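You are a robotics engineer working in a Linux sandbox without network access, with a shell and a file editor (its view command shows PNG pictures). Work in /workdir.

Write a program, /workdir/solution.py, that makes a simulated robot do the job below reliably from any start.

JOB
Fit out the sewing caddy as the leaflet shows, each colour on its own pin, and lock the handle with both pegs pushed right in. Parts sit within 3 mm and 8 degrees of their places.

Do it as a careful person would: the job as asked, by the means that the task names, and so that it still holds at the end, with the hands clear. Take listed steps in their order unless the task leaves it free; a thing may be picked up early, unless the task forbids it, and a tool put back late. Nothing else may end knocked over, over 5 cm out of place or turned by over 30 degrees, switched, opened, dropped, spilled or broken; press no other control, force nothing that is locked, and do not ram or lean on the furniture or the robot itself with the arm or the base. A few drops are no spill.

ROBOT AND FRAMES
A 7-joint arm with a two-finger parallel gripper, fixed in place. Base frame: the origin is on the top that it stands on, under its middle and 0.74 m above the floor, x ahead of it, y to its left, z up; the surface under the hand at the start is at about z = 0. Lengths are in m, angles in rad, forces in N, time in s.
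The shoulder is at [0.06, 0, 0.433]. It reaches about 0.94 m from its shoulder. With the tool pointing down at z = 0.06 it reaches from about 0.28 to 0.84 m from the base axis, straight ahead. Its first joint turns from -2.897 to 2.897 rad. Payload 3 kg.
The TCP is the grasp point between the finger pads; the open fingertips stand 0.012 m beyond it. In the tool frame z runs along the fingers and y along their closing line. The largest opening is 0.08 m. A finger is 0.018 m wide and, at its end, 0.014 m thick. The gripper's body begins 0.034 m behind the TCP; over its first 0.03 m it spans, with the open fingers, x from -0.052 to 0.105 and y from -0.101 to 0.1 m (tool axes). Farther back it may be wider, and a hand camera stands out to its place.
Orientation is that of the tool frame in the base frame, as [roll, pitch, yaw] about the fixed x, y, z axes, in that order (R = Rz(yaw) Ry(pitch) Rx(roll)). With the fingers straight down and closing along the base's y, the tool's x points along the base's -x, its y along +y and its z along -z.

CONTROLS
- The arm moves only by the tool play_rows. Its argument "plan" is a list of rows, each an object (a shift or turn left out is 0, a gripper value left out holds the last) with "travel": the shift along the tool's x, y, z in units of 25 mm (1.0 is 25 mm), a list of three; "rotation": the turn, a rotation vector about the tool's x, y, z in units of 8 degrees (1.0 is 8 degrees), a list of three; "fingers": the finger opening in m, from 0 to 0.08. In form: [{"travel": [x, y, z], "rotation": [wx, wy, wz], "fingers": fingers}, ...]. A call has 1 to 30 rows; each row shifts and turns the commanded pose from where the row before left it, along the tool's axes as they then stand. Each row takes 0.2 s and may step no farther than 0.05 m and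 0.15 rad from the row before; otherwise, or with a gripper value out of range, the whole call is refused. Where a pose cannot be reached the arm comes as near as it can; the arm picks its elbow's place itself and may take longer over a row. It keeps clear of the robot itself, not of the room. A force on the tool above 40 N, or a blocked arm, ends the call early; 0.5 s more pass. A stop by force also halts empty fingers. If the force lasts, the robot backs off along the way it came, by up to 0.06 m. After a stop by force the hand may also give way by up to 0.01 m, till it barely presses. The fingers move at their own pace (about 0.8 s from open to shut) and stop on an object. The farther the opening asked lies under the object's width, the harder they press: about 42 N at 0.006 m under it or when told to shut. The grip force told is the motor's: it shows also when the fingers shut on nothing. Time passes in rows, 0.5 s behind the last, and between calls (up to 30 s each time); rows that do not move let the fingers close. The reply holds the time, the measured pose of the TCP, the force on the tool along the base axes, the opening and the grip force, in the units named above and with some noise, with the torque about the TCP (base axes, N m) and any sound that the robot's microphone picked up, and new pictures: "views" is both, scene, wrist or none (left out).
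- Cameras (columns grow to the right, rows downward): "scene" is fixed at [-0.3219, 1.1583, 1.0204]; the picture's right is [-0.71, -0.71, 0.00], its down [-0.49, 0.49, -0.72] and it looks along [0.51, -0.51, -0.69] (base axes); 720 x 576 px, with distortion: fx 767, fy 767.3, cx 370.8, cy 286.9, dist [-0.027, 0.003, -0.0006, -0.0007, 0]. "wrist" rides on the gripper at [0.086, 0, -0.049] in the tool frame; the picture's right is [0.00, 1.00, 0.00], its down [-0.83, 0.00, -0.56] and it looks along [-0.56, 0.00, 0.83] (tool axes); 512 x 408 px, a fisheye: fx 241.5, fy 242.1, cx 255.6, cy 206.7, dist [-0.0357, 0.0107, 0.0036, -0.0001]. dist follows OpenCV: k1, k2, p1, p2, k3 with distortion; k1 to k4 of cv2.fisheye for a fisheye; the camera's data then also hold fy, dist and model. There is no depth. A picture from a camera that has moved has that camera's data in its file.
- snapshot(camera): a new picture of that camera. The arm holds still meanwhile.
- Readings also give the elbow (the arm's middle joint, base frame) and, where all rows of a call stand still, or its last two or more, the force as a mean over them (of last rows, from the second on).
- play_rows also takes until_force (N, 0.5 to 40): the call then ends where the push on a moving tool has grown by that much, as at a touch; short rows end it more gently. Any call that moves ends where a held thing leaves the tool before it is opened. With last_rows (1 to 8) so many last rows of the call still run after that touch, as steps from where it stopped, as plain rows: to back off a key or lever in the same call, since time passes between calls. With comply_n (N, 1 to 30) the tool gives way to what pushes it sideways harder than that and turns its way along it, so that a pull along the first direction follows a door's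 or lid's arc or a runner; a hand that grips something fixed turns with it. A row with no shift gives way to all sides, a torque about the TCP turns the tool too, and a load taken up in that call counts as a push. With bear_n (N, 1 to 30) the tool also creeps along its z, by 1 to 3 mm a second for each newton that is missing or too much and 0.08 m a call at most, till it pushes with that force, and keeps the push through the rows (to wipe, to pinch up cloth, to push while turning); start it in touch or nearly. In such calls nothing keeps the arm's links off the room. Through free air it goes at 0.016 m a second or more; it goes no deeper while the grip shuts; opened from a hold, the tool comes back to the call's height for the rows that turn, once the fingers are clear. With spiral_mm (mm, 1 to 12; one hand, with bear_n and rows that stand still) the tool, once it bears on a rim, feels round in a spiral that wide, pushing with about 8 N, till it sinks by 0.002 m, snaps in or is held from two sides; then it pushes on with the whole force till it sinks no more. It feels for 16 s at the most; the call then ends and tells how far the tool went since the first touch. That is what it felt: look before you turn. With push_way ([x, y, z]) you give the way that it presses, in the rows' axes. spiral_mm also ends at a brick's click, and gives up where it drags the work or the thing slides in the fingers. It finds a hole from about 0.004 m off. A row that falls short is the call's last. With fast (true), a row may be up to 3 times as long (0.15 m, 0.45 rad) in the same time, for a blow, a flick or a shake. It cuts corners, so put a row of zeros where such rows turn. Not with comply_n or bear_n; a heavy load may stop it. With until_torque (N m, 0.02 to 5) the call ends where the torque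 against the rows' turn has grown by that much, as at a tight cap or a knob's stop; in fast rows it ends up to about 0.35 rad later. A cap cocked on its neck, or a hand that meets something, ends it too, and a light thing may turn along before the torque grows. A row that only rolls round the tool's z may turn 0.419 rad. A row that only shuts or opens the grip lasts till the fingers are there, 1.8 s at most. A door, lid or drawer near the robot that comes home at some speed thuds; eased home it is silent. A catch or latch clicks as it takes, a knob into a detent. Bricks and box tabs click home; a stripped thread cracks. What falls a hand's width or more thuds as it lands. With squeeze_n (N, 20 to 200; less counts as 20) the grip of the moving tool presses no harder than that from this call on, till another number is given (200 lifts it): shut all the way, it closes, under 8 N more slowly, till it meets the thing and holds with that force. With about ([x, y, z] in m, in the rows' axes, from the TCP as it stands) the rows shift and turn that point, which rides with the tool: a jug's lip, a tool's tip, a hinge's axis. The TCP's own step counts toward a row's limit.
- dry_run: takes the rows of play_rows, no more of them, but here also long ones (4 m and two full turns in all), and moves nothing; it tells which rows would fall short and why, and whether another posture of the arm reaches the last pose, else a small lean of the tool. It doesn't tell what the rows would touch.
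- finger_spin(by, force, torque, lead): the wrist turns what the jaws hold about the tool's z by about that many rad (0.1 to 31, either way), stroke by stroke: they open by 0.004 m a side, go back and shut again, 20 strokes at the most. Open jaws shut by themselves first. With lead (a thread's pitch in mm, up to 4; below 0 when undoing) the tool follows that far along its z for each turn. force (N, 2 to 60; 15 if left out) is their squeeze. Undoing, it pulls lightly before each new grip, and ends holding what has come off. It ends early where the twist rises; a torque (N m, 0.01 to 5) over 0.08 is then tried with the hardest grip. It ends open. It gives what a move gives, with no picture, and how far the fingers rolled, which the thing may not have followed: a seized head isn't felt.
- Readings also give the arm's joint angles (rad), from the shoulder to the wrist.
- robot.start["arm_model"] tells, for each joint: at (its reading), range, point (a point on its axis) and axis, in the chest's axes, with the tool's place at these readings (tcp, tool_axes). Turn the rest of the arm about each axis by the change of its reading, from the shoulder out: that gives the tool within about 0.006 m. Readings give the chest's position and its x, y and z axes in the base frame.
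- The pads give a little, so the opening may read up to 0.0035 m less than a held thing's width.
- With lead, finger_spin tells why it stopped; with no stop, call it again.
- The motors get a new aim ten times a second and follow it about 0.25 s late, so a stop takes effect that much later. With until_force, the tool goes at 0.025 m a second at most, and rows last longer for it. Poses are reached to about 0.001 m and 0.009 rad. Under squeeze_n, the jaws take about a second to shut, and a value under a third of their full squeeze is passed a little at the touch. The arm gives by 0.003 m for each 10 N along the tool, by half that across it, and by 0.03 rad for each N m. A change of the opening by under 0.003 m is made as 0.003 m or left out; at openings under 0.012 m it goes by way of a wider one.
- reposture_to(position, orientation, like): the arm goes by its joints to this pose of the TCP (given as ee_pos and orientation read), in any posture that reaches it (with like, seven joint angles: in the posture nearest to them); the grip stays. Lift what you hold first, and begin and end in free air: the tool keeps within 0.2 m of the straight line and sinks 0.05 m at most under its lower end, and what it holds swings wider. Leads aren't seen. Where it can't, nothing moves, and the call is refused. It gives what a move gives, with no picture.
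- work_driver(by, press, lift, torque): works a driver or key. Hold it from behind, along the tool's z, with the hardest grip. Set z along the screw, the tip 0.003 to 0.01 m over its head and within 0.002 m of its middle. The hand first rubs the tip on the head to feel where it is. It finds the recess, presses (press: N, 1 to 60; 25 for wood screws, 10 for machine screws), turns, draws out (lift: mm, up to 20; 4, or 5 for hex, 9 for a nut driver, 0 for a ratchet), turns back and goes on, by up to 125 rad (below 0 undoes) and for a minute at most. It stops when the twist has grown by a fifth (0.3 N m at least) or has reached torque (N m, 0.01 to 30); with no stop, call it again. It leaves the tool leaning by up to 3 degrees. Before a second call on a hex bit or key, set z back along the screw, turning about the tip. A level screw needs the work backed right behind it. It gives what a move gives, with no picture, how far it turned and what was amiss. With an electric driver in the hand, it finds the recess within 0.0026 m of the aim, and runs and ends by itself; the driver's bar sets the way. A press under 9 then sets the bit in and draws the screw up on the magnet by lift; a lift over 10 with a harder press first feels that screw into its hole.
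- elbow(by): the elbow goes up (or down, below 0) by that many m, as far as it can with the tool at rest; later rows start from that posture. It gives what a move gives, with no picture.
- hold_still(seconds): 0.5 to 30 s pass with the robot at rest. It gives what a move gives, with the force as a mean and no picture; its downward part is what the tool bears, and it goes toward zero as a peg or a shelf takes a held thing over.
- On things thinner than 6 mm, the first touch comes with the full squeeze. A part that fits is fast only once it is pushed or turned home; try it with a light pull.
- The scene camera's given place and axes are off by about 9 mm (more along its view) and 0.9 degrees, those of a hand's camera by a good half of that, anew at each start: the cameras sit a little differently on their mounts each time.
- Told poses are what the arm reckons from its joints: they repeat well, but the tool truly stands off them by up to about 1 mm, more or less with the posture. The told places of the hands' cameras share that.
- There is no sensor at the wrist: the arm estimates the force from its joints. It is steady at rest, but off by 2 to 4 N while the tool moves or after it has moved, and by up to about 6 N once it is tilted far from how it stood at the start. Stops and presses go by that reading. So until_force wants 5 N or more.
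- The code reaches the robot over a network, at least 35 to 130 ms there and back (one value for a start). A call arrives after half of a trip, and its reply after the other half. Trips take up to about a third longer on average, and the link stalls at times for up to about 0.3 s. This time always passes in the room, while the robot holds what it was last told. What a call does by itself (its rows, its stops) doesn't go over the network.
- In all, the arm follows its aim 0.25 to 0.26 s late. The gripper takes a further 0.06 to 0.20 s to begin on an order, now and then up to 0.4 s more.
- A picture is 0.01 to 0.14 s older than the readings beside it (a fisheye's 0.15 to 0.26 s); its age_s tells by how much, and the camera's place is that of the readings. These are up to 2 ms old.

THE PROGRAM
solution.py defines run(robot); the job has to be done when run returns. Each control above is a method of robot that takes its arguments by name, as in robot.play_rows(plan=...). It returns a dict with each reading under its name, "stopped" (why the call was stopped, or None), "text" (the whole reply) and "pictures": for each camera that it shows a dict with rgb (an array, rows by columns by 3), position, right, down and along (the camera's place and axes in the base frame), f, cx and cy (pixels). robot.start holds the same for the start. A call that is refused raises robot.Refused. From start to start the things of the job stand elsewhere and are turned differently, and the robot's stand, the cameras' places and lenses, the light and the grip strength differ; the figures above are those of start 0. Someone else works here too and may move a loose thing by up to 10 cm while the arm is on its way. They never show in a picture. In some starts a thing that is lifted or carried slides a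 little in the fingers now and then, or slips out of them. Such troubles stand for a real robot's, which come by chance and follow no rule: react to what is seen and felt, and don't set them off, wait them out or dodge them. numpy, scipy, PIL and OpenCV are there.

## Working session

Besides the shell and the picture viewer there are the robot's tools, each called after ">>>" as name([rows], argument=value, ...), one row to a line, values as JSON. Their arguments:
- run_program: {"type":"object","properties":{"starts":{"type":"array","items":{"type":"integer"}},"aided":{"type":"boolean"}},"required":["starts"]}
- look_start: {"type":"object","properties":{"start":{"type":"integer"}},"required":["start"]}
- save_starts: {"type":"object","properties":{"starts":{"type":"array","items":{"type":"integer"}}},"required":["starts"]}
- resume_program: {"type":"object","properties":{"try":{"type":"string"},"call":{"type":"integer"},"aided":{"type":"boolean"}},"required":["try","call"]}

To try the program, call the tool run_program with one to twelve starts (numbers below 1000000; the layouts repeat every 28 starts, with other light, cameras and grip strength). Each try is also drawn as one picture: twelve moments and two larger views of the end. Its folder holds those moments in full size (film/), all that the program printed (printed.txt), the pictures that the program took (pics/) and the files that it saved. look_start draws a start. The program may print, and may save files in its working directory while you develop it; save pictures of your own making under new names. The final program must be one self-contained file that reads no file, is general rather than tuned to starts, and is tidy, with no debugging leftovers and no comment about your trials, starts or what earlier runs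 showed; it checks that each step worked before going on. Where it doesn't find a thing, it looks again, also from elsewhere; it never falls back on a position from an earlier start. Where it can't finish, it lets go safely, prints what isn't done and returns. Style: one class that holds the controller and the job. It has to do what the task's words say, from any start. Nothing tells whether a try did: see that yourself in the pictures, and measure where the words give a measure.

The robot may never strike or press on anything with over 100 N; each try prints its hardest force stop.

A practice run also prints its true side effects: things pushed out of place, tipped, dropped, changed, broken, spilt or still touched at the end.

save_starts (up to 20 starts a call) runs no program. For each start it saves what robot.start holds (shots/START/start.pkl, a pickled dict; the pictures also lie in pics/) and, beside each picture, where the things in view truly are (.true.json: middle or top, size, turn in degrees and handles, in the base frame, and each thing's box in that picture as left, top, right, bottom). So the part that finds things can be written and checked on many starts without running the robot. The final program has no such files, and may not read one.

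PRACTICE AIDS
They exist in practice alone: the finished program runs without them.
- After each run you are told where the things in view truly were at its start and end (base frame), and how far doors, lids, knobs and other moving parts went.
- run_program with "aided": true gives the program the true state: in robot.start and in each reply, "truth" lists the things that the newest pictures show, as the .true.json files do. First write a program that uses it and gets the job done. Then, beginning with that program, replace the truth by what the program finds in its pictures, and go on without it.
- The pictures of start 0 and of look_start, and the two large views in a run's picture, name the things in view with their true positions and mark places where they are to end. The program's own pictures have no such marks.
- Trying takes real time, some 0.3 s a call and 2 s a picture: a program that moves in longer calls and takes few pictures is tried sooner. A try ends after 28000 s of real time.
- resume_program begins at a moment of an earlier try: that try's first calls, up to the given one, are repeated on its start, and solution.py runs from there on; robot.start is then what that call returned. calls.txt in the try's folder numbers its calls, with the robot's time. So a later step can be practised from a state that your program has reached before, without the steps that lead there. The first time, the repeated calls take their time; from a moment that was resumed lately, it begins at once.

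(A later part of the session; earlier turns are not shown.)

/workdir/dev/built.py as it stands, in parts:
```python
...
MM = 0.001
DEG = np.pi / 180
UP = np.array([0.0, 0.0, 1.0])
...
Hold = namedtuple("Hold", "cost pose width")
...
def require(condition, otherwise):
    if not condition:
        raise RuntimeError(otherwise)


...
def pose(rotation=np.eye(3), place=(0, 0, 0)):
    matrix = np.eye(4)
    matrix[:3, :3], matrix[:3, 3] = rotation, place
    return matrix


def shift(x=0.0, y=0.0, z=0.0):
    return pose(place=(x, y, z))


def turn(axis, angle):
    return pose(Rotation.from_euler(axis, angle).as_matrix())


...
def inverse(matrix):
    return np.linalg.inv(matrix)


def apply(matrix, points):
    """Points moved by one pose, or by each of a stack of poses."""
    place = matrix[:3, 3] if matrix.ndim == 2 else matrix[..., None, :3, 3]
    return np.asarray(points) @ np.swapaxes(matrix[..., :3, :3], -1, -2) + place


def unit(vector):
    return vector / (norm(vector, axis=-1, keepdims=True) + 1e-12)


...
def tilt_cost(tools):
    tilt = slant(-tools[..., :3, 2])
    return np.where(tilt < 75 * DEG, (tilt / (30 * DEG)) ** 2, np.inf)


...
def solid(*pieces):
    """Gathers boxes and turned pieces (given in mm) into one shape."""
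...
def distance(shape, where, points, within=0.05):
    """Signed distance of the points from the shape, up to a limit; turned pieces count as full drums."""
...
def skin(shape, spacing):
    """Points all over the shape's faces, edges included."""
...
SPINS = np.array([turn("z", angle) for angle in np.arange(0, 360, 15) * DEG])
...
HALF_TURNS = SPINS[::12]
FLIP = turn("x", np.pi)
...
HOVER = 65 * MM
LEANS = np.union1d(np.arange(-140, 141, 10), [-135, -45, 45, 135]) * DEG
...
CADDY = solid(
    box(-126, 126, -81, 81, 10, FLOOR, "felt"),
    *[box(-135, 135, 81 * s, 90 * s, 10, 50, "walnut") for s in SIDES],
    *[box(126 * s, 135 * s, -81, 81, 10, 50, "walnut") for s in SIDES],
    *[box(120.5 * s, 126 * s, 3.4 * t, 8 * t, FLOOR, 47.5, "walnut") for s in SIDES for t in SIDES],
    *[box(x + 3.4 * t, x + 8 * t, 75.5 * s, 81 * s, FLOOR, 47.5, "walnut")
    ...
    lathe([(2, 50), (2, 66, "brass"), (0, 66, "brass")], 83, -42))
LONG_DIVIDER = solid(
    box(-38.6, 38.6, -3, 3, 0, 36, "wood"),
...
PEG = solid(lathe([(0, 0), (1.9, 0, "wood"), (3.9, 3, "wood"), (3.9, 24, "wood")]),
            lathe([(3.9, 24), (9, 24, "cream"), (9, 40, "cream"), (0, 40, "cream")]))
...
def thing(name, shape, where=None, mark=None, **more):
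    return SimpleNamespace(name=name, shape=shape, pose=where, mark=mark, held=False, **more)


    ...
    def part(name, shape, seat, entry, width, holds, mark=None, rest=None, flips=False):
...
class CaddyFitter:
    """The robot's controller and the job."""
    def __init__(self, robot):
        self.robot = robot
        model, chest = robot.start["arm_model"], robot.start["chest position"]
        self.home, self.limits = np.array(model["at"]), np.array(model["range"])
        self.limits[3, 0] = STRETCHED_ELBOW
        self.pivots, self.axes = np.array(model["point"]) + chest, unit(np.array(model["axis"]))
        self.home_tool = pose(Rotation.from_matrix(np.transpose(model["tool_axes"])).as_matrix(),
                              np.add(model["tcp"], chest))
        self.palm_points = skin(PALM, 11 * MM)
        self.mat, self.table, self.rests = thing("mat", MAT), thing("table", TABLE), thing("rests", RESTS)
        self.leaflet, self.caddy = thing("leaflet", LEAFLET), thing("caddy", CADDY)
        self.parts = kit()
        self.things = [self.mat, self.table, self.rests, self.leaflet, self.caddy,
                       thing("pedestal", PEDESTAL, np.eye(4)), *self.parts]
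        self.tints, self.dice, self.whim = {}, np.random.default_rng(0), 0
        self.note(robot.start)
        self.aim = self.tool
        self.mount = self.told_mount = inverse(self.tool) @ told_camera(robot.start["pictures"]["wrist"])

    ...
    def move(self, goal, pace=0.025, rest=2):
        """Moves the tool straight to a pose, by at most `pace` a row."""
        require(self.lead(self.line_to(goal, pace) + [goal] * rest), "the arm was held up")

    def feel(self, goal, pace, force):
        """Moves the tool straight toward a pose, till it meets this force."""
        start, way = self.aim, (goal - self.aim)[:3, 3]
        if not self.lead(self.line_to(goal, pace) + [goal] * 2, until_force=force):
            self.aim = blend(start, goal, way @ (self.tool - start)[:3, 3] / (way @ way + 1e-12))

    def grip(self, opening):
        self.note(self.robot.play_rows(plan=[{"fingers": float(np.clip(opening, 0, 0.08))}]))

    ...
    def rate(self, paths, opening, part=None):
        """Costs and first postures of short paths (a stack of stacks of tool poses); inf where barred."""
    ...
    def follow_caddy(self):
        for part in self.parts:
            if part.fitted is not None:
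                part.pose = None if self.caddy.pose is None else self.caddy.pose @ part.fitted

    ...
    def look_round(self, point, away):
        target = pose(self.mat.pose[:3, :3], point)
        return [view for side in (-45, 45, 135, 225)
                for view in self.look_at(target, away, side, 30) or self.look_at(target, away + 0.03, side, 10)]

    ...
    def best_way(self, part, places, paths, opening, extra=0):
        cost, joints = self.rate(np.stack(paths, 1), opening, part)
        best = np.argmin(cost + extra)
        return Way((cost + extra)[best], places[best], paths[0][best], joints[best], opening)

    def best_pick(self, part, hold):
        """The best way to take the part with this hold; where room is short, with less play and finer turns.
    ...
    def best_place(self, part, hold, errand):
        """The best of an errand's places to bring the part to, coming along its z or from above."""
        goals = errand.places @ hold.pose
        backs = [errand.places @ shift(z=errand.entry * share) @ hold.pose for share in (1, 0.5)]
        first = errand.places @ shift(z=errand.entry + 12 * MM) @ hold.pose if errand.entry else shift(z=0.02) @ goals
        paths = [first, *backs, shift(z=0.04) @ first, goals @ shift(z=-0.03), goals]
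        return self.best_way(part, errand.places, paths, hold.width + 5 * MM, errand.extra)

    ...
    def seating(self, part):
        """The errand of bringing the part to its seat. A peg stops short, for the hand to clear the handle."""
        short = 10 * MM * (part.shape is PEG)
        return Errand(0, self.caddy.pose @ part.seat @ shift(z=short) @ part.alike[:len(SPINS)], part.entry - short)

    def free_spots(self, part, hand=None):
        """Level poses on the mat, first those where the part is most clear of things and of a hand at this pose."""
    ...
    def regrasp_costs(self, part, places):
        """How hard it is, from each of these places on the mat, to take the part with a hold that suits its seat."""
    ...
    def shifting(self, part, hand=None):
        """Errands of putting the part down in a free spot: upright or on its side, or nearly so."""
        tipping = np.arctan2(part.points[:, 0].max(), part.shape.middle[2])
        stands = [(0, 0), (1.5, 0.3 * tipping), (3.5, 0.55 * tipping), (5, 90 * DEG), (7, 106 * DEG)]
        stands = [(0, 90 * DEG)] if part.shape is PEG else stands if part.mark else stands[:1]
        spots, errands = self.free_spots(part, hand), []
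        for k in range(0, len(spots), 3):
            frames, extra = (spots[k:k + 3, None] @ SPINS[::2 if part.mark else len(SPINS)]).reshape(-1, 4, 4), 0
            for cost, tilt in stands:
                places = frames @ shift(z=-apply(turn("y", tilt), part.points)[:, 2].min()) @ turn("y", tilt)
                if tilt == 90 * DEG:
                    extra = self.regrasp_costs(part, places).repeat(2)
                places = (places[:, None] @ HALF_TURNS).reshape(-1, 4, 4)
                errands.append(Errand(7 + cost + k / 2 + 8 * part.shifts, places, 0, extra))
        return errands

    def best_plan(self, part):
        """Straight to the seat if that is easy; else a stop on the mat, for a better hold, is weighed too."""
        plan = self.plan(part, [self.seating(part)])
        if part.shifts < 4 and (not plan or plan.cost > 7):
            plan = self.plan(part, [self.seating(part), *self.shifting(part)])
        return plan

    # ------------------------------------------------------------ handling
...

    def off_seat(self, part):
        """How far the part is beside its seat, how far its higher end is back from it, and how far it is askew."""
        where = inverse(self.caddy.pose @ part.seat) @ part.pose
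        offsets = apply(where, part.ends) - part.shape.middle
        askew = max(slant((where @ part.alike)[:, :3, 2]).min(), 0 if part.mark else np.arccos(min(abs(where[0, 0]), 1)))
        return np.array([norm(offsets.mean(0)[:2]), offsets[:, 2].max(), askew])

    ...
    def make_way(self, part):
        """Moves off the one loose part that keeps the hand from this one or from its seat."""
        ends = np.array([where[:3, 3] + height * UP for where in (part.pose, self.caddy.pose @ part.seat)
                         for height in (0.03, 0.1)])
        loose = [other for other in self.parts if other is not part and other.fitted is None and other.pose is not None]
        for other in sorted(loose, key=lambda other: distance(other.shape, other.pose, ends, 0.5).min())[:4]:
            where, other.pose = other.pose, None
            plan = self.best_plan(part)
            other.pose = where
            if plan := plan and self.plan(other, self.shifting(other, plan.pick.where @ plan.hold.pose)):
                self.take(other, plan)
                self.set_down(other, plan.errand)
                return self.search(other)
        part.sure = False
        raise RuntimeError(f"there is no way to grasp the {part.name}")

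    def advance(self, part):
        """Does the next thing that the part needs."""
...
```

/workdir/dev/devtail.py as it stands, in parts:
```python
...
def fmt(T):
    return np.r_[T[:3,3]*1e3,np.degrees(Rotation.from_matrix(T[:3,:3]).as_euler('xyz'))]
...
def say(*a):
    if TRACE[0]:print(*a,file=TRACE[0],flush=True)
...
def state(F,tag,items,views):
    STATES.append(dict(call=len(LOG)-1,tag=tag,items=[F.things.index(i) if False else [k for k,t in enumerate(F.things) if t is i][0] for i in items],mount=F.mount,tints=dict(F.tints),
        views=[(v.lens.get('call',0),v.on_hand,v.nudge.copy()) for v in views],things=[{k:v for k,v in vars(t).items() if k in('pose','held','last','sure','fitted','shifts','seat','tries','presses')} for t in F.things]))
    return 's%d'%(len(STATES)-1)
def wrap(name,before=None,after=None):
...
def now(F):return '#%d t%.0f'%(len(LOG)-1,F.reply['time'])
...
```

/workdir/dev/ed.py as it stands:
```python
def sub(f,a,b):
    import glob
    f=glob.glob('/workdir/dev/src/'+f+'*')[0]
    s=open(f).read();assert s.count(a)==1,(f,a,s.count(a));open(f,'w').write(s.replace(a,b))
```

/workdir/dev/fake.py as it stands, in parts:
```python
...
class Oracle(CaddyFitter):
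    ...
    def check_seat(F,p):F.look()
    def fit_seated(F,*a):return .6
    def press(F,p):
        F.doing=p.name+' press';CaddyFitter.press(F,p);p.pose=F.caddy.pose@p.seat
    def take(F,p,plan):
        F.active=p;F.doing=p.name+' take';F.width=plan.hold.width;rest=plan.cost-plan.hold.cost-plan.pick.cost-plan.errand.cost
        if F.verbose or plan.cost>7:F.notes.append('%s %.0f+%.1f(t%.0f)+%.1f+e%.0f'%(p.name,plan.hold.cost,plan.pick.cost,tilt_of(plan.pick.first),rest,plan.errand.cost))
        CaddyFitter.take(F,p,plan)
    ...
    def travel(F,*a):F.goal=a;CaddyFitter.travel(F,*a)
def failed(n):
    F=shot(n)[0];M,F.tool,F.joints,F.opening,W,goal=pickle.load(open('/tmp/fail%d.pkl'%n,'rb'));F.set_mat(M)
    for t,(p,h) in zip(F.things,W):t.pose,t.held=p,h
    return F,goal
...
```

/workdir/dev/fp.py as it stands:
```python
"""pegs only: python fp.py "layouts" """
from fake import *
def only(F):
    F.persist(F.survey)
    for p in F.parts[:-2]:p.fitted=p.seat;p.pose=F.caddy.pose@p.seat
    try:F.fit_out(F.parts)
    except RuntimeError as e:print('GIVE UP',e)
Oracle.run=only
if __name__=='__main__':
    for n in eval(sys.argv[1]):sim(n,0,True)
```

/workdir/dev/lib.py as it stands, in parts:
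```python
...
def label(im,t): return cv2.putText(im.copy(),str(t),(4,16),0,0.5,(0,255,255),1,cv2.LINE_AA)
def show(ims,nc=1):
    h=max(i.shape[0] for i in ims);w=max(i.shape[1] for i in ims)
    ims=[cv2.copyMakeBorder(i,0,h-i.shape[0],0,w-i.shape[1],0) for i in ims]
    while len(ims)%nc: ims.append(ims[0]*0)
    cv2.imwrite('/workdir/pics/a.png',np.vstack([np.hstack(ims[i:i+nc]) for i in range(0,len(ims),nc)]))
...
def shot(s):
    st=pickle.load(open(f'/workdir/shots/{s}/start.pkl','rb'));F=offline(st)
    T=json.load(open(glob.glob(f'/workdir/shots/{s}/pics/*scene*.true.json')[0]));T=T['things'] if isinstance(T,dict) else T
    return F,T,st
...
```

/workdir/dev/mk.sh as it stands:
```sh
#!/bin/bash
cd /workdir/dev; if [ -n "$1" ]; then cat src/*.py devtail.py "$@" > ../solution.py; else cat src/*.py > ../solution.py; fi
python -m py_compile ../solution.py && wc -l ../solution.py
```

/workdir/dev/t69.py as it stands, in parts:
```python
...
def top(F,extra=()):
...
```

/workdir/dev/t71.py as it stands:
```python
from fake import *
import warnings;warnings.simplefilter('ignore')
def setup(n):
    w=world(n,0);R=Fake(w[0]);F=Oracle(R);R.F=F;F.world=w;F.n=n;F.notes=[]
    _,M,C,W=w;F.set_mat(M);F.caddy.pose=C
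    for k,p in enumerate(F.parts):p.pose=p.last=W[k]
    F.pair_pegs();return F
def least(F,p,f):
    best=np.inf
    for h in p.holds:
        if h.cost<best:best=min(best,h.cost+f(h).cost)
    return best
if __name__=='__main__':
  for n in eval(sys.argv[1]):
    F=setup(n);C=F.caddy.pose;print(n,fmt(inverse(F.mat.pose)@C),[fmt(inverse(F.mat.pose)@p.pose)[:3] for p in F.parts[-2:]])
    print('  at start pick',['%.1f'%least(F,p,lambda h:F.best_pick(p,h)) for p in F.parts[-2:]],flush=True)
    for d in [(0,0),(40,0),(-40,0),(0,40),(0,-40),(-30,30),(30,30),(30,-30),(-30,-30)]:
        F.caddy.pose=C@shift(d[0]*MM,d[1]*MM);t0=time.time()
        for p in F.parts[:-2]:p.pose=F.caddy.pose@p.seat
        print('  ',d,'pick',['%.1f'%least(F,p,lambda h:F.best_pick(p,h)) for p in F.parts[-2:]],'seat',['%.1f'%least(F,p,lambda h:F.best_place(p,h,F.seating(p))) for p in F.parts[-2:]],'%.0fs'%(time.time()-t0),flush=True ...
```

```bash
cd /workdir/dev; cat > t72.py <<'E'
from t71 import *
from t69 import top
F=setup(7);I=inverse(F.mat.pose);print(fmt(F.mat.pose),apply(I,F.pivots[0])*1e3)
p=F.parts[-2];print(fmt(I@p.pose),(I@p.pose)[:3,2],apply(p.pose,[(0,0,0),(0,0,.032)]))
print([ (t['name'],t['centre'],t['yaw'],t['tilt']) for t in shot(7)[1] if 'peg' in t['name']])
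ims=[top(F)]
import glob
for n in (7,63,119):
  for f in sorted(glob.glob(f'/workdir/shots/{n}/pics/*scene.png')):ims.append(label(cv2.imread(f),n))
show(ims,2)
E
OMP_NUM_THREADS=1 python t72.py; ls /workdir/runs | tr '\n' ' '; cat lib.py | head -70
```

```text
[417.5 350.    0.    0.    0.  -90. ] [ 349.9 -357.5  432.8]
[ 205.67 -252.55   19.78  172.96   88.97  -20.63] [-0.97  0.24 -0.02] [[0.16 0.14 0.02]
 [0.17 0.18 0.02]]
[('locking peg', [0.12, 0.579, 0.009], 121.0, 2)]
002_start1 004_start0 005_start0 006_start13 007_start13 008_start0 008_start1 009_start10 009_start11 009_start12 009_start14 009_start15 009_start16 009_start17 009_start4 009_start5 009_start6 009_start7 009_start8 010_start0 011_start0 012_start0 013_start0 014_start0 015_start0 016_start7 018_start2 018_start23 018_start5 019_start2 020_start2 021_start2 022_start2 023_start2 024_start59 024_start64 024_start65 024_start69 024_start74 024_start75 024_start76 025_start2 026_start2 027_start21 027_start22 027_start24 027_start25 027_start26 027_start27 import sys,glob,pickle,time,os,json;sys.path.insert(0,'/workdir/dev')
_src=''.join(open(f).read() for f in sorted(glob.glob('/workdir/dev/src/*.py')))
open('/workdir/dev/built.py','w').write(_src)
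exec(compile(_src,'/workdir/dev/built.py','exec'))
exec(compile(open('/workdir/dev/devtail.py').read(),'/workdir/dev/devtail.py','exec'))
np.set_printoptions(precision=2,suppress=True,linewidth=200)
def offline(start):
    return CaddyFitter(SimpleNamespace(start=start))
def draw(F,v,items,zoom=2,size=None,at=None):
    im=cv2.resize((255*(v.lens['rgb']/255.)**0.7).astype(np.uint8)[:,:,::-1],None,fx=zoom,fy=zoom,interpolation=cv2.INTER_CUBIC);U=[np.zeros((0,2))]
    for it in items:
        if it.pose is None:continue
        P,T=F.edges(it,v,8/zoom);uv=project(v.lens,F.camera(v),P);U.append(uv)
        for u in uv:cv2.circle(im,tuple(np.round(((u+0.5)*zoom-0.5)*4).astype(int)),4,(0,255,0),-1,cv2.LINE_AA,2)
    if size:
        c=(project(v.lens,F.camera(v),at) if at is not None else np.vstack(U).mean(0) if len(np.vstack(U)) else np.zeros(2))*zoom
        return cv2.getRectSubPix(im,size if isinstance(size,tuple) else (size,size),(float(c[0]),float(c[1])))
    return im
def label(im,t): return cv2.putText(im.copy(),str(t),(4,16),0,0.5,(0,255,255),1,cv2.LINE_AA)
def show(ims,nc=1):
    h=max(i.shape[0] for i in ims);w=max(i.shape[1] for i in ims)
    ims=[cv2.copyMakeBorder(i,0,h-i.shape[0],0,w-i.shape[1],0) for i in ims]
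    while len(ims)%nc: ims.append(ims[0]*0)
    cv2.imwrite('/workdir/pics/a.png',np.vstack([np.hstack(ims[i:i+nc]) for i in range(0,len(ims),nc)]))
SURVEYS={int(f.split('start')[1].split('/')[0]):f for f in sorted(glob.glob('/workdir/runs/00[89]_start*/log.pkl')) if 'start8' not in f}
def load(s):
    L=pickle.load(open(SURVEYS[s],'rb'));F=offline(L[0]);V=[]
    for r in L[1:]:
        F.note(r);V.append(F.view_of(r['pictures']['wrist']));V[-1].opening=r['width']
    return F,V,L
def shot(s):
    st=pickle.load(open(f'/workdir/shots/{s}/start.pkl','rb'));F=offline(st)
    T=json.load(open(glob.glob(f'/workdir/shots/{s}/pics/*scene*.true.json')[0]));T=T['things'] if isinstance(T,dict) else T
    return F,T,st
def why(F,G,opening,part=None):
    out=[]
    for nm,pts in (('palm',F.palm_points),('tips',skin(fingers(opening),4.5*MM))):
        P=apply(G,pts)
        for o in F.obstacles():
            if o is part and nm=='tips':continue
            d=distance(o.shape,o.pose,P,.02)
            if d.min()<(.008 if nm=='palm' else .002):out.append('%s/%s %.0f@%s'%(nm,o.name,d.min()*1e3,(pts[d.argmin()]*1e3).round().astype(int)))
    j,m=F.postures(G[None]);return 'm%.2f q4 %.2f '%(m[0],j[0,3])+'; '.join(out)
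def folder(run):
    a,_,b=run.partition('_');return glob.glob(f'/workdir/runs/{a}_start{b}' if b else f'/workdir/runs/{a}_*')[0]
def replay(run):
    return pickle.load(open(folder(run)+'/log.pkl','rb'))
def reply(L,n):
    r=dict(L[n][2]);r['pictures']={k:{**p,'rgb':cv2.imdecode(p['rgb'],1)} for k,p in r['pictures'].items()};return r
def view_at(F,L,n,on_hand=True):
    k=max(k for k in range(n+1) if 'ee_pos' in L[k][2]);held=[(p,p.held) for p in F.parts]
    for p,_ in held:p.held=False
    F.note(L[k][2])
    for p,h in held:p.held=h
    return F.view_of(reply(L,n)['pictures']['wrist' if on_hand else 'scene'],on_hand)
def restore(L,st):
    F=offline(reply(L,0));F.mount=st['mount'];F.tints=dict(st['tints']);V=[]
    for n,on_hand,nudge in st['views']:
        V.append(view_at(F,L,n,on_hand));V[-1].nudge=nudge.copy()
    F.note(L[max(k for k in range(st['call']+1) if 'ee_pos' in L[k][2])][2])
    for t,d in zip(F.things,st['things']):vars(t).update(d)
    LOG[:]=L[:st['call']+1]
    return F,V,[F.things[k] for k in st['items']]
```

View /workdir/pics/a.png

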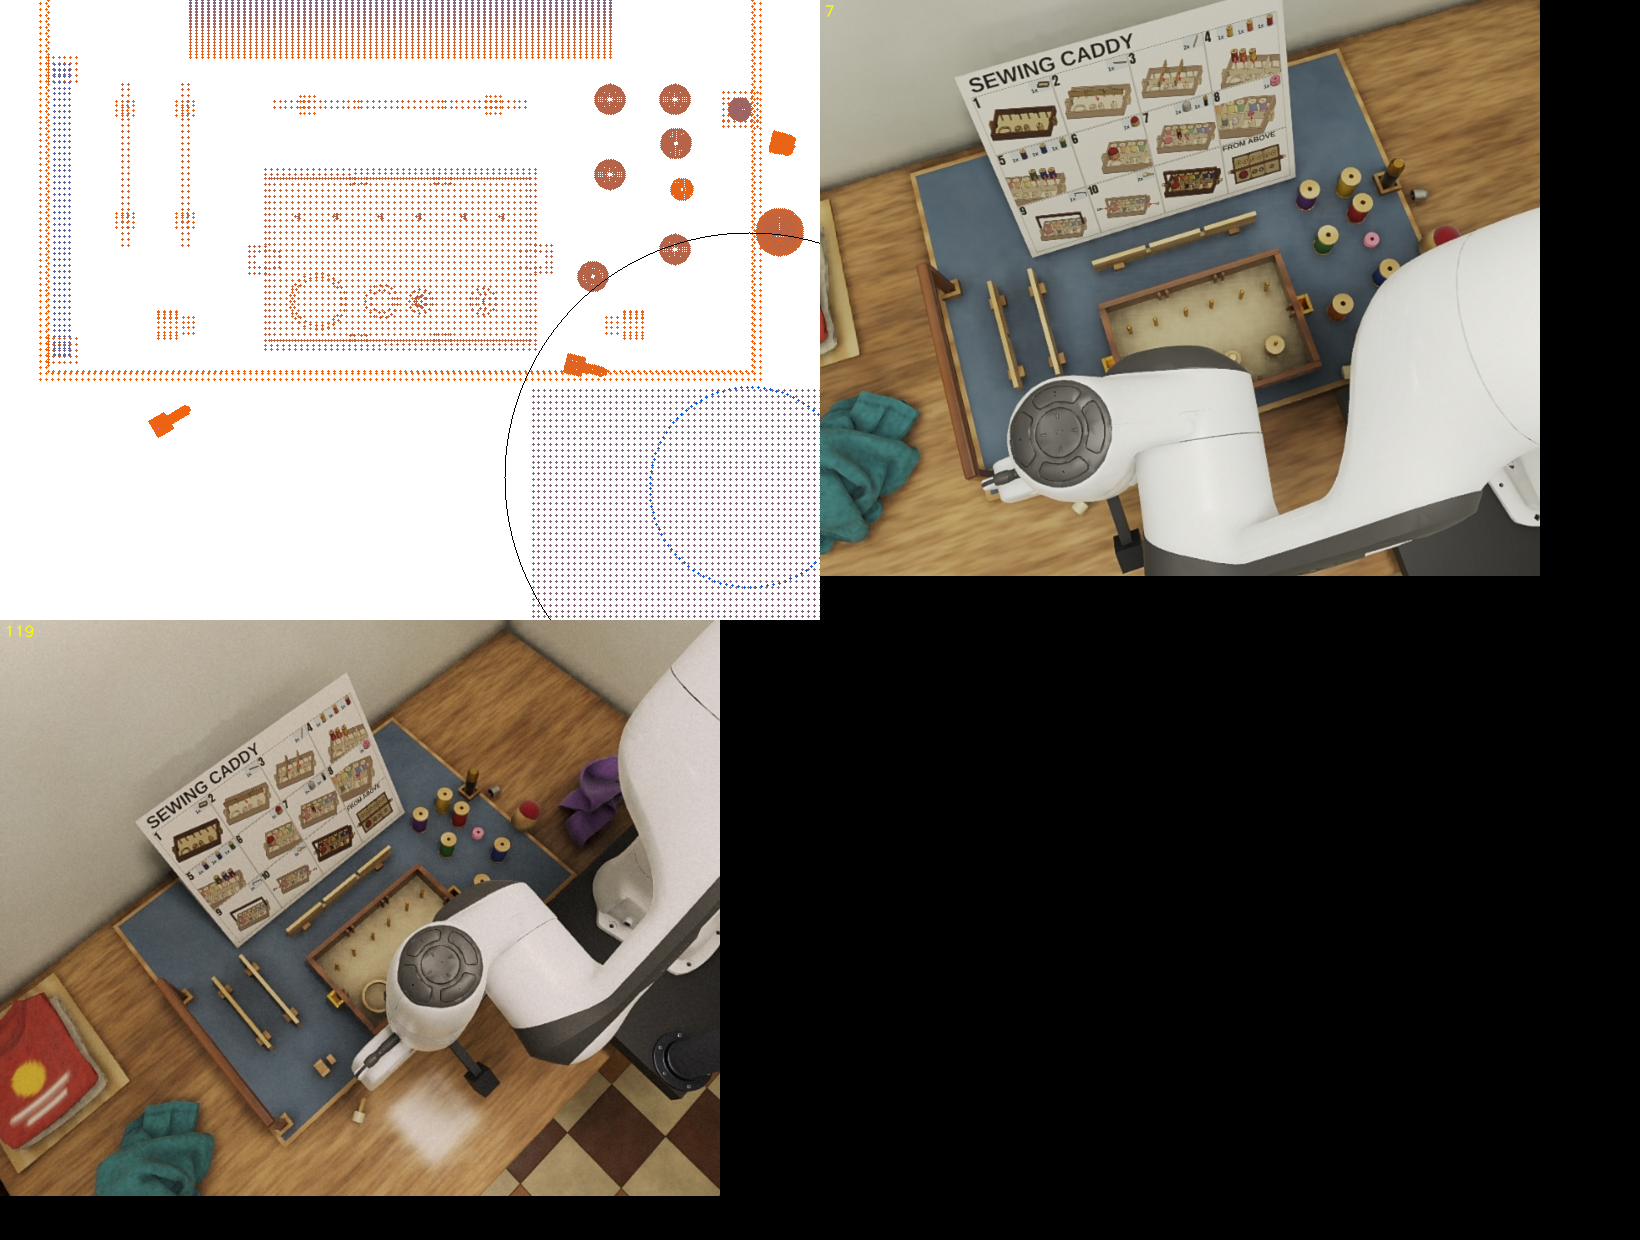

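```bash
cd /workdir/dev; cat > t73.py <<'E'
from t71 import *
n=int(sys.argv[1]);F=setup(n);I=inverse(F.mat.pose);p=F.parts[-2];C=F.caddy.pose
ax=p.pose[:3,2];yaw=np.arctan2(ax[1],ax[0])
for d in eval(sys.argv[2]):
  F.caddy.pose=C@shift(d[0]*MM,d[1]*MM)
  for q in F.parts[:-2]:q.pose=F.caddy.pose@q.seat
  if len(sys.argv)>3:
    for q in F.parts[-3:-2]:q.pose=None
  G=[];K=[]
  for z,back in product((32,10),(4,8)):
    c=apply(p.pose,(0,0,z*MM))
    for y,l,r in product(range(0,360,15),range(-60,61,10),range(-30,31,10)):
        G.append(shift(*c)@turn('z',yaw+y*DEG)@turn('x',r*DEG)@turn('y',l*DEG)@FLIP@shift(z=-back*MM));K.append((z,back,y,l,r))
  G=np.array(G);K=np.array(K);cost=[]
  for k in range(0,len(G),300):
    g=G[k:k+300];cost.append(F.rate(np.stack([g@shift(z=-HOVER),g@shift(z=-.03),shift(z=.04)@g,g],1),0.036,p)[0])
  cost=np.concatenate(cost);o=np.argsort(cost)[:12];print(d,np.isfinite(cost).sum(),[(K[i].tolist(),round(cost[i],1)) for i in o if np.isfinite(cost[i])],flush=True)
E
export OMP_NUM_THREADS=1; (timeout 570 python t73.py 20 "[(0,0)]" > /tmp/a12.txt 2>&1 &) ; timeout 570 python t73.py 7 "[(0,0),(-40,0),(0,40)]"; cat /tmp/a12.txt
```

```text
(0, 0) 0 []
(-40, 0) 3 [([10, 8, 120, -30, 0], np.float64(5.4)), ([10, 8, 90, -40, 0], np.float64(5.5)), ([10, 8, 90, -30, 0], np.float64(11.5))]
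(0, 40) 4 [([32, 8, 285, 30, 0], np.float64(5.3)), ([10, 8, 120, -30, 0], np.float64(5.4)), ([10, 8, 105, -30, 0], np.float64(5.7)), ([32, 8, 105, -30, 0], np.float64(5.8))]
(0, 0) 4 [([10, 8, 330, 0, 0], np.float64(1.8)), ([10, 8, 105, 0, 0], np.float64(4.4)), ([10, 8, 315, 0, 0], np.float64(4.8)), ([10, 8, 345, -10, 0], np.float64(10.0))]
```

```bash
cd /workdir/dev; cat ed.py; cp -r src /tmp/src_ctx8; python - <<'E'
from ed import sub
sub('20_','''            holds += [Hold(3, shift(*middle) @ turn("x", 90 * DEG * s) @ shift(z=-back * MM), 2 * middle[2])
                      for s in SIDES for back in (5, 8.5)]
        if shape is PEG:
''','''            holds += [Hold(3, shift(*middle) @ turn("x", 90 * DEG * s) @ shift(z=-back * MM), 2 * middle[2])
                      for s in SIDES for back in (5, 8.5)]
        if shape is PEG:
            holds += [Hold(5, hold.pose @ turn("z", 12 * DEG * s), hold.width) for hold in holds[-4:] for s in SIDES]
''')
E
sed -i 's/for d in \[(0,0).*\]:/for d in eval(sys.argv[2]):/' t71.py
export OMP_NUM_THREADS=1; (timeout 570 python t71.py "[20]" "[(0,0),(0,45),(-45,0)]" > /tmp/a12.txt 2>&1 &) ; timeout 570 python t71.py "[7]" "[(0,0),(0,45),(-45,0),(-32,32)]"; cat /tmp/a12.txt
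```

```text
def sub(f,a,b):
    import glob
    f=glob.glob('/workdir/dev/src/'+f+'*')[0]
    s=open(f).read();assert s.count(a)==1,(f,a,s.count(a));open(f,'w').write(s.replace(a,b))
7 [   0.  -139.5    9.     0.     0.     0. ] [array([ 205.67, -252.55,   19.78]), array([-211.28, -288.65,    9.06])]
  at start pick ['inf', '1.2']
   (0, 0) pick ['inf', '1.2'] seat ['1.1', '1.1'] 20s
   (0, 45) pick ['inf', '1.2'] seat ['1.1', '1.3'] 20s
   (-45, 0) pick ['9.5', '1.2'] seat ['1.1', '1.1'] 19s
   (-32, 32) pick ['inf', '1.2'] seat ['1.1', '1.1'] 19s
20 [   0.  -139.5    9.     0.     0.     0. ] [array([ 202.15, -197.58,   17.6 ]), array([-297.43, -299.67,    8.5 ])]
  at start pick ['10.2', '1.3']
   (0, 0) pick ['inf', '1.3'] seat ['1.1', '1.1'] 19s
   (0, 45) pick ['9.1', '1.3'] seat ['1.1', '2.1'] 21s
   (-45, 0) pick ['6.5', '1.3'] seat ['1.1', '1.4'] 20s
```

```bash
cd /workdir/dev; python - <<'E'
from ed import sub
sub('50_','''    def best_plan(self, part):
        """Straight to the seat if that is easy; else a stop on the mat, for a better hold, is weighed too."""
        plan = self.plan(part, [self.seating(part)])
        if part.shifts < 4 and (not plan or plan.cost > 7):
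            plan = self.plan(part, [self.seating(part), *self.shifting(part)])
        return plan
''','''    def effort(self, part):
        """The least cost of taking the part, with any hold, plus the least of seating it, with any other."""
        pick = place = np.inf
        for hold in part.holds:
            if hold.cost < pick:
                pick = min(pick, hold.cost + self.best_pick(part, hold).cost)
            if hold.cost < place:
                place = min(place, hold.cost + self.best_place(part, hold, self.seating(part)).cost)
        return pick + place

    def best_plan(self, part):
        """Straight to the seat if that is easy; else a stop on the mat, for a better hold, is weighed too."""
        plan = self.plan(part, [self.seating(part)])
        if part.shifts < 4 and (plan.cost > 7 if plan else np.isfinite(self.effort(part))):
            plan = self.plan(part, [self.seating(part), *self.shifting(part)])
        return plan

    def shoving(self, step):
        """The best way for the parted fingertips to come up to the caddy's wall, to push it by this step."""
        wall = shift(*-unit(step) * CADDY_OUTSIDE + 35 * MM * UP) @ turn("z", np.arctan2(step[1], step[0]))
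        leans = np.array([shift(-14 * MM) @ turn("y", lean) for lean in LEANS])
        goals = (self.caddy.pose @ wall @ leans[:, None] @ HALF_TURNS @ FLIP @ shift(z=-12 * MM)).reshape(-1, 4, 4)
        return self.best_way(None, goals, [goals @ shift(z=-HOVER * share) for share in (1, 0.5, 0)], 0.04)

    def shove_cost(self, part, step):
        """How hard it is to push the caddy by this step, and after that to fit the part and the pegs."""
        cost, where = self.shoving(step).cost, self.caddy.pose
        self.caddy.pose = where @ shift(*step)
        self.follow_caddy()
        footprint = apply(self.caddy.pose, skin(CADDY, 8 * MM)) * (1, 1, 0) + 14 * MM * UP
        loose = [other for other in self.parts if other.fitted is None and other.pose is not None]
        if any(distance(other.shape, other.pose, footprint).min() < 0 for other in (self.rests, self.leaflet, *loose)):
            cost = np.inf
        for other in loose:
            if np.isfinite(cost) and (other is part or other.shape is PEG):
                cost += min(self.effort(other), np.inf if other is part else 50)
        self.caddy.pose = where
        self.follow_caddy()
        return cost
''')
sub('60_','''    def off_seat(self, part):''','''    def shove(self, step):
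        """Pushes the caddy over the mat by this step, and finds it again."""
        way = self.shoving(step)
        self.grip(way.opening)
        self.travel(way.first, way.joints)
        self.move(way.where, pace=4 * MM)
        self.caddy.shoved, step = True, self.caddy.pose[:3, :3] @ step
        self.feel(shift(*step + 5 * MM * unit(step)) @ way.where, 2 * MM, 28)
        self.move(shift(*-8 * MM * unit(step)) @ self.aim, pace=3 * MM)
        self.move(self.aim @ shift(z=-HOVER), pace=5 * MM)
        self.grip(0.08)
        require(self.find_caddy(self.look_round(self.caddy.pose[:3, 3] + step, 0.3)), "the caddy is not to be seen")

    def off_seat(self, part):''')
sub('70_','''        """Moves off the one loose part that keeps the hand from this one or from its seat."""''','''        """Moves off the one loose part that keeps the hand from this one or from its seat, or else the caddy."""''')
sub('70_','''        part.sure = False
        raise RuntimeError(f"there is no way to grasp the {part.name}")''','''        part.sure = False
        costs = [np.inf if self.caddy.shoved else self.shove_cost(part, step) for step in SHOVES]
        require(np.isfinite(min(costs)), f"there is no way to grasp the {part.name}")
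        self.shove(SHOVES[np.argmin(costs)])''')
sub('30_','thing("caddy", CADDY)','thing("caddy", CADDY, shoved=False)')
sub('20_','''LONG_DIVIDER = solid(''','''CADDY_OUTSIDE = np.array([135, 90, 0]) * MM
LONG_DIVIDER = solid(''')
sub('15_','''SWIRL =''','''SHOVES = 45 * MM * SPINS[::6, :3, 0]
SWIRL =''')
s=open('fake.py').read()
s=s.replace("    def fit_seated(F,*a):return .6\n","""    def fit_seated(F,*a):return .6
    def find_caddy(F,*a):F.caddy.pose=F.caddy.pose@shift(*F.step);F.follow_caddy();return True
    def shove_cost(F,p,step):
        c=CaddyFitter.shove_cost(F,p,step);F.notes.append('%s %.1f/%.1f'%((step[:2]*1e3).round(),F.shoving(step).cost,c));return c
    def shove(F,step):F.step=step;F.doing='shove';CaddyFitter.shove(F,step)
""")
open('fake.py','w').write(s)
E
export OMP_NUM_THREADS=1; (timeout 1500 python fp.py "[12]" > /tmp/a12.txt 2>&1;timeout 1500 python fp.py "[20]" >> /tmp/a12.txt 2>&1 ) & timeout 570 python fp.py "[7]"; cat /tmp/a12.txt
```

```text
7 fitted 14 calls 110 looks 25 t 185 cpu 308 | tour 9; [45.  0.] inf/inf; [ 0. 45.] 0.8/inf; [-45.   0.] 4.5/17.4; [ -0. -45.] 0.1/inf | {'shove:palm/handle': -4.7, 'shove:tips/caddy': -4.5, 'shove:tips/purple reel': -6.3, 'shove:palm/caddy': -2.2} | Trying again: there is no way to grasp the peg.
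12 fitted 16 calls 197 looks 46 t 335 cpu 147 | peg 2+7.6(t13)+0.4+e7; DOWN [180 -85] t90; peg 0+1.8(t10)+1.1+e0; [45.  0.] inf/inf; [ 0. 45.] 0.5/8.3; [-45.   0.] 4.2/inf; [ -0. -45.] 0.1/inf; peg 2+0.7(t4)+3.9+e0 | {'shove:tips/caddy': -7.9, 'shove:palm/handle': -6.2, 'shove:tips/cross divider': -1.0, 'shove:tips/needle case': -6.9, 'shove:palm/needle case': -1.6, 'shove:tips/thimble': -1.9} | 
20 fitted 16 calls 174 looks 40 t 296 cpu 145 | [45.  0.] inf/inf; [ 0. 45.] 0.5/14.0; [-45.   0.] inf/inf; [ -0. -45.] 0.1/inf; peg 2+7.7(t5)+1.9+e0; peg 2+0.1(t1)+1.9+e0 | {'shove:tips/caddy': -7.9, 'shove:palm/handle': -6.2, 'shove:tips/cross divider': -1.0, 'shove:tips/needle case': -6.9, 'shove:palm/needle case': -1.6, 'shove:tips/thimble': -1.9} | 
```

```bash
cd /workdir/dev
cat > t74.py <<'E'
from t71 import *
F,goal=failed(7);p=F.parts[-2];F.parts[-1].seat=F.parts[-1].seat
for q in F.parts[:-2]:q.fitted=q.seat
print(fmt(inverse(F.mat.pose)@F.caddy.pose))
E=F.shifting(p);print(len(E),[(e.cost,np.isfinite(e.extra).sum()) for e in E])
for k,h in enumerate(p.holds):
    w=F.best_pick(p,h)
    if np.isfinite(w.cost):print(k,h.cost,'%.1f'%w.cost,fmt(h.pose),['%.1f'%F.best_place(p,h,e).cost for e in E],[tilt_cost(e.places@h.pose).min() for e in E][:1])
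E
OMP_NUM_THREADS=1 timeout 500 python t74.py
```

```text
[ -45.  -139.5    9.     0.     0.     0. ]
4 [(7.0, np.int64(66)), (8.5, np.int64(56)), (10.0, np.int64(60)), (11.5, np.int64(36))]
166 3 6.5 [ 0.   8.5 20.  90.   0.   0. ] ['inf', 'inf', 'inf', 'inf'] [np.float64(inf)]
```

```bash
cd /workdir/dev; python - <<'E'
from ed import sub
sub('50_','''        spots, errands = self.free_spots(part, hand), []
''','''        spots, turns, errands = self.free_spots(part, hand), SPINS[::6] if part.mark else HALF_TURNS, []
''')
sub('50_','''self.regrasp_costs(part, places).repeat(2)
                places = (places[:, None] @ HALF_TURNS).reshape(-1, 4, 4)''','''self.regrasp_costs(part, places).repeat(len(turns))
                places = (places[:, None] @ turns).reshape(-1, 4, 4)''')
s=open('fake.py').read()
s=s.replace("        F=s.F\n        for nm,pts","        F=s.F\n        if F.doing=='shove':return\n        for nm,pts")
open('fake.py','w').write(s)
E
export OMP_NUM_THREADS=1; (python fake.py "range(0,28,2)" 0 > /tmp/f0.txt 2>&1 &) ; timeout 570 python fp.py "[7]"; (python fake.py "range(1,28,2)" 0 > /tmp/f1.txt 2>&1 &); ./mk.sh x_all.py; cat x_all.py devtail.py
```

```text
7 fitted 16 calls 197 looks 43 t 347 cpu 177 | tour 9; [45.  0.] inf/inf; [ 0. 45.] 0.8/inf; [-45.   0.] 4.5/17.4; [ -0. -45.] 0.1/inf; peg 3+6.5(t30)+0.4+e7; DOWN [290 -28] t90; peg 0+1.4(t10)+1.1+e0; peg 2+0.7(t12)+1.1+e0 |  | 
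1680 ../solution.py
def run(robot):dev_run(robot)

import pickle, time, traceback, functools, warnings
warnings.filterwarnings('ignore',message='Gimbal')
np.set_printoptions(precision=1,suppress=True,linewidth=200)
def fmt(T):
    return np.r_[T[:3,3]*1e3,np.degrees(Rotation.from_matrix(T[:3,:3]).as_euler('xyz'))]
def truth(r):
    T=r.get('truth',[]);return T['things'] if isinstance(T,dict) else T
def mat_from_truth(T):
    g={t['name']:t for t in T}
    l=np.array(g['long divider']['centre']);h=np.array(g['carrying handle']['centre'])
    yaw=np.arctan2(*(h-l)[1::-1])-np.arctan2(-105,-338)
    return shift(l[0],l[1],0)@turn('z',yaw)@shift(0,-0.0155,0)
def caddy_truth(T):
    c=[t for t in T if t['name']=='sewing caddy'][0]
    return shift(*c['centre'])@turn('z',c['yaw']*DEG)@shift(z=-0.033)
NAMES={'sewing caddy':'caddy','pincushion':'pincushion','steel thimble':'thimble','needle case':'needle case','wound bobbin':'bobbin','carrying handle':'handle','locking peg':'peg','long divider':'long divider','cross divider':'cross divider',**{c+' cotton reel':c+' reel' for c in PINS}}
LOG,STATES,TRACE=[],[],[None]
def say(*a):
    if TRACE[0]:print(*a,file=TRACE[0],flush=True)
class Proxy:
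    def __init__(s,robot):
        s.r=robot;s.start=robot.start;s.Refused=robot.Refused;s.keep('start',{},robot.start)
    def keep(s,name,kw,reply):
        r=dict(reply);r['pictures']={}
        for k,p in (reply.get('pictures') or {}).items():
            p['call']=len(LOG);r['pictures'][k]={**p,'rgb':cv2.imencode('.png',p['rgb'],[cv2.IMWRITE_PNG_COMPRESSION,1])[1]}
        LOG.append((name,kw,r))
        odd=[k[:60] for k in reply if 'out of reach' in k]+[str(reply[k])[:60] for k in reply if 'sound' in k and reply[k]]
        if reply.get('stopped') or odd:say('      #%d'%(len(LOG)-1),name,(reply.get('stopped') or '')[:70],odd or '','F',reply.get('wrist_force'))
    def __getattr__(s,name):
        def call(**kw):
            try:reply=getattr(s.r,name)(**kw)
            except s.Refused as e:
                say('      REFUSED',name,str(e)[:150]);LOG.append((name,kw,{'refused':str(e)}));raise
            s.keep(name,kw,reply);return reply
        return call
def err(F,item,view=None):
    if isinstance(view,list):view=view[0]
    """estimate less truth, in mm"""
    if item.pose is None:return 'none'
    W=F.placed(item,view or SimpleNamespace(tool=F.tool));c=apply(W,item.shape.middle if item is not F.caddy else (0,0,.033))
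    for _,_,r in LOG[::-1]:
        T=[t for t in truth(r) if NAMES.get(t['name'])==item.name] if r.get('pictures') else []
        if T:
            t=min(T,key=lambda t:norm(c-t['centre']))
            dy=(np.degrees(np.arctan2(W[1,0],W[0,0]))-t['yaw']+90)%180-90
            return 'err%s tilt %.0f/%.0f'%((c-t['centre'])*1e3,np.degrees(slant(W[:3,2])),t['tilt'])+('' if item.mark else ' dyaw %.1f'%dy)
        if view is not None and r.get('pictures'):break
    return 'at%s tilt %.0f'%((c*1e3).round(),np.degrees(slant(W[:3,2])))
def state(F,tag,items,views):
    STATES.append(dict(call=len(LOG)-1,tag=tag,items=[F.things.index(i) if False else [k for k,t in enumerate(F.things) if t is i][0] for i in items],mount=F.mount,tints=dict(F.tints),
        views=[(v.lens.get('call',0),v.on_hand,v.nudge.copy()) for v in views],things=[{k:v for k,v in vars(t).items() if k in('pose','held','last','sure','fitted','shifts','seat','tries','presses')} for t in F.things]))
    return 's%d'%(len(STATES)-1)
def wrap(name,before=None,after=None):
    if not hasattr(CaddyFitter,name):return
    f=getattr(CaddyFitter,name)
    @functools.wraps(f)
    def g(F,*a,**k):
        t=time.process_time()
        if before:before(F,*a)
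        r=f(F,*a,**k)
        F.cpu=time.process_time()-t
        if after:after(F,r,*a)
        return r
    setattr(CaddyFitter,name,g)
def now(F):return '#%d t%.0f'%(len(LOG)-1,F.reply['time'])
def tilt_of(T):return np.degrees(slant(-T[:3,2]))
def dump():pickle.dump((LOG,STATES),open('log.pkl','wb'))
def traced():
    wrap('install',lambda F,p:say('==',p.name,now(F),state(F,'install',[p],[])),lambda F,r,p:say('  ->',r,'cpu %.0f'%F.cpu))
    wrap('inspect',lambda F:say('== inspect',now(F),state(F,'inspect',[],[])),lambda F,r:say('  -> cpu %.0f'%F.cpu,[p.name for p in F.parts if p.fitted is None]))
    wrap('fit_seated',None,lambda F,r,p,V:say('    seat',p.name,'%.2f'%r,np.array(F.off_seat(p))*(1e3,1e3,1/DEG),err(F,p,V[0]),state(F,'seat',[p],V)))
    for n in 'take insert press set_down search shift_aside make_way'.split():
        wrap(n,lambda F,p,*a,n=n:say(' ',n,p.name,now(F),state(F,n,[p],[])))
    wrap('recover',lambda F:say('  recover',now(F)))
    wrap('plan',None,lambda F,r,p,*a:say('  plan',p.name,'cpu %.0f'%F.cpu,r and 'cost %.1f hold %s pick cost %.1f tilt %.0f errand %.1f'%(r.cost,fmt(r.hold.pose).round(),r.pick.cost,tilt_of(r.pick.first),r.errand.cost)))
    wrap('take',None,lambda F,r,p,*a:say('    width %.1f force %s'%(F.opening*1e3,F.reply['gripper_force'])))
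    wrap('track',None,lambda F,r,p,v,*a:say('    track',p.name,'held'*p.held,'%.2f'%r,err(F,p,v),state(F,'track',[p],v)))
    wrap('find_parts',None,lambda F,r,P,V:[say('    found',state(F,'find',P,V),'cpu %.0f'%F.cpu)]+[say('     ',p.name,'%.2f'%(F.agreement(p,V)[0] if p.pose is not None else 0),err(F,p)) for p in P])
    wrap('find_caddy',None,lambda F,r,V:say('    caddy',err(F,F.caddy),state(F,'caddy',[F.caddy],V)))
    wrap('release',lambda F,p:say('    release',now(F),'off',np.array(F.off_seat(SimpleNamespace(**{**vars(p),'pose':F.tool@p.pose})))*(1e3,1e3,1/DEG),'F',F.reply['wrist_force']))
    wrap('lose',lambda F,p,why:say('    LOSE',p.name,why,now(F),state(F,'lose',[p],[])))
    global require
    def require(c,o):
        if not c:say('    FAIL',o);raise RuntimeError(o)
def dev_run(robot,job=None):
    TRACE[0]=open('trace.txt','w');traced();F=CaddyFitter(Proxy(robot))
    try:(job or CaddyFitter.run)(F)
    except Exception:
        say(traceback.format_exc());print(traceback.format_exc()[-400:])
    finally:say('END',now(F),'cpu %.0f'%time.process_time());state(F,'end',[],[]);dump()
def resumed(robot,run,k,job=None):
    """goes on from state k of a run (resume_program at that state's call)"""
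    L,S=pickle.load(open(f'/workdir/runs/{run}/log.pkl','rb'));st=S[k];first=dict(L[0][2]);now_=robot.start
    first['pictures']={k:{**p,'rgb':cv2.imdecode(p['rgb'],1)} for k,p in first['pictures'].items()}
    class R:
        start=first
        def __getattr__(s,n):return getattr(robot,n)
    def go(F):
        F.mount,F.tints=st['mount'],dict(st['tints']);F.robot.keep('resume',{},now_);F.note(now_);F.aim=F.tool
        for t,d in zip(F.things,st['things']):vars(t).update(d)
        (job(F) if job else F.fit_out(F.parts))
    dev_run(R(),go)
```

```bash
cd /workdir/dev; python - <<'E'
s=open('devtail.py').read()
s=s.replace("    wrap('recover',","    wrap('shove',lambda F,d:say('  shove',d*1e3,now(F),fmt(inverse(F.mat.pose)@F.caddy.pose),state(F,'shove',[F.caddy],[])),lambda F,r,d:say('   ->',fmt(inverse(F.mat.pose)@F.caddy.pose)))\n    wrap('recover',")
s=s.replace("'tries','presses')","'tries','presses','shoved')")
open('devtail.py','w').write(s)
E
./mk.sh x_all.py
```

```text
1681 ../solution.py
```

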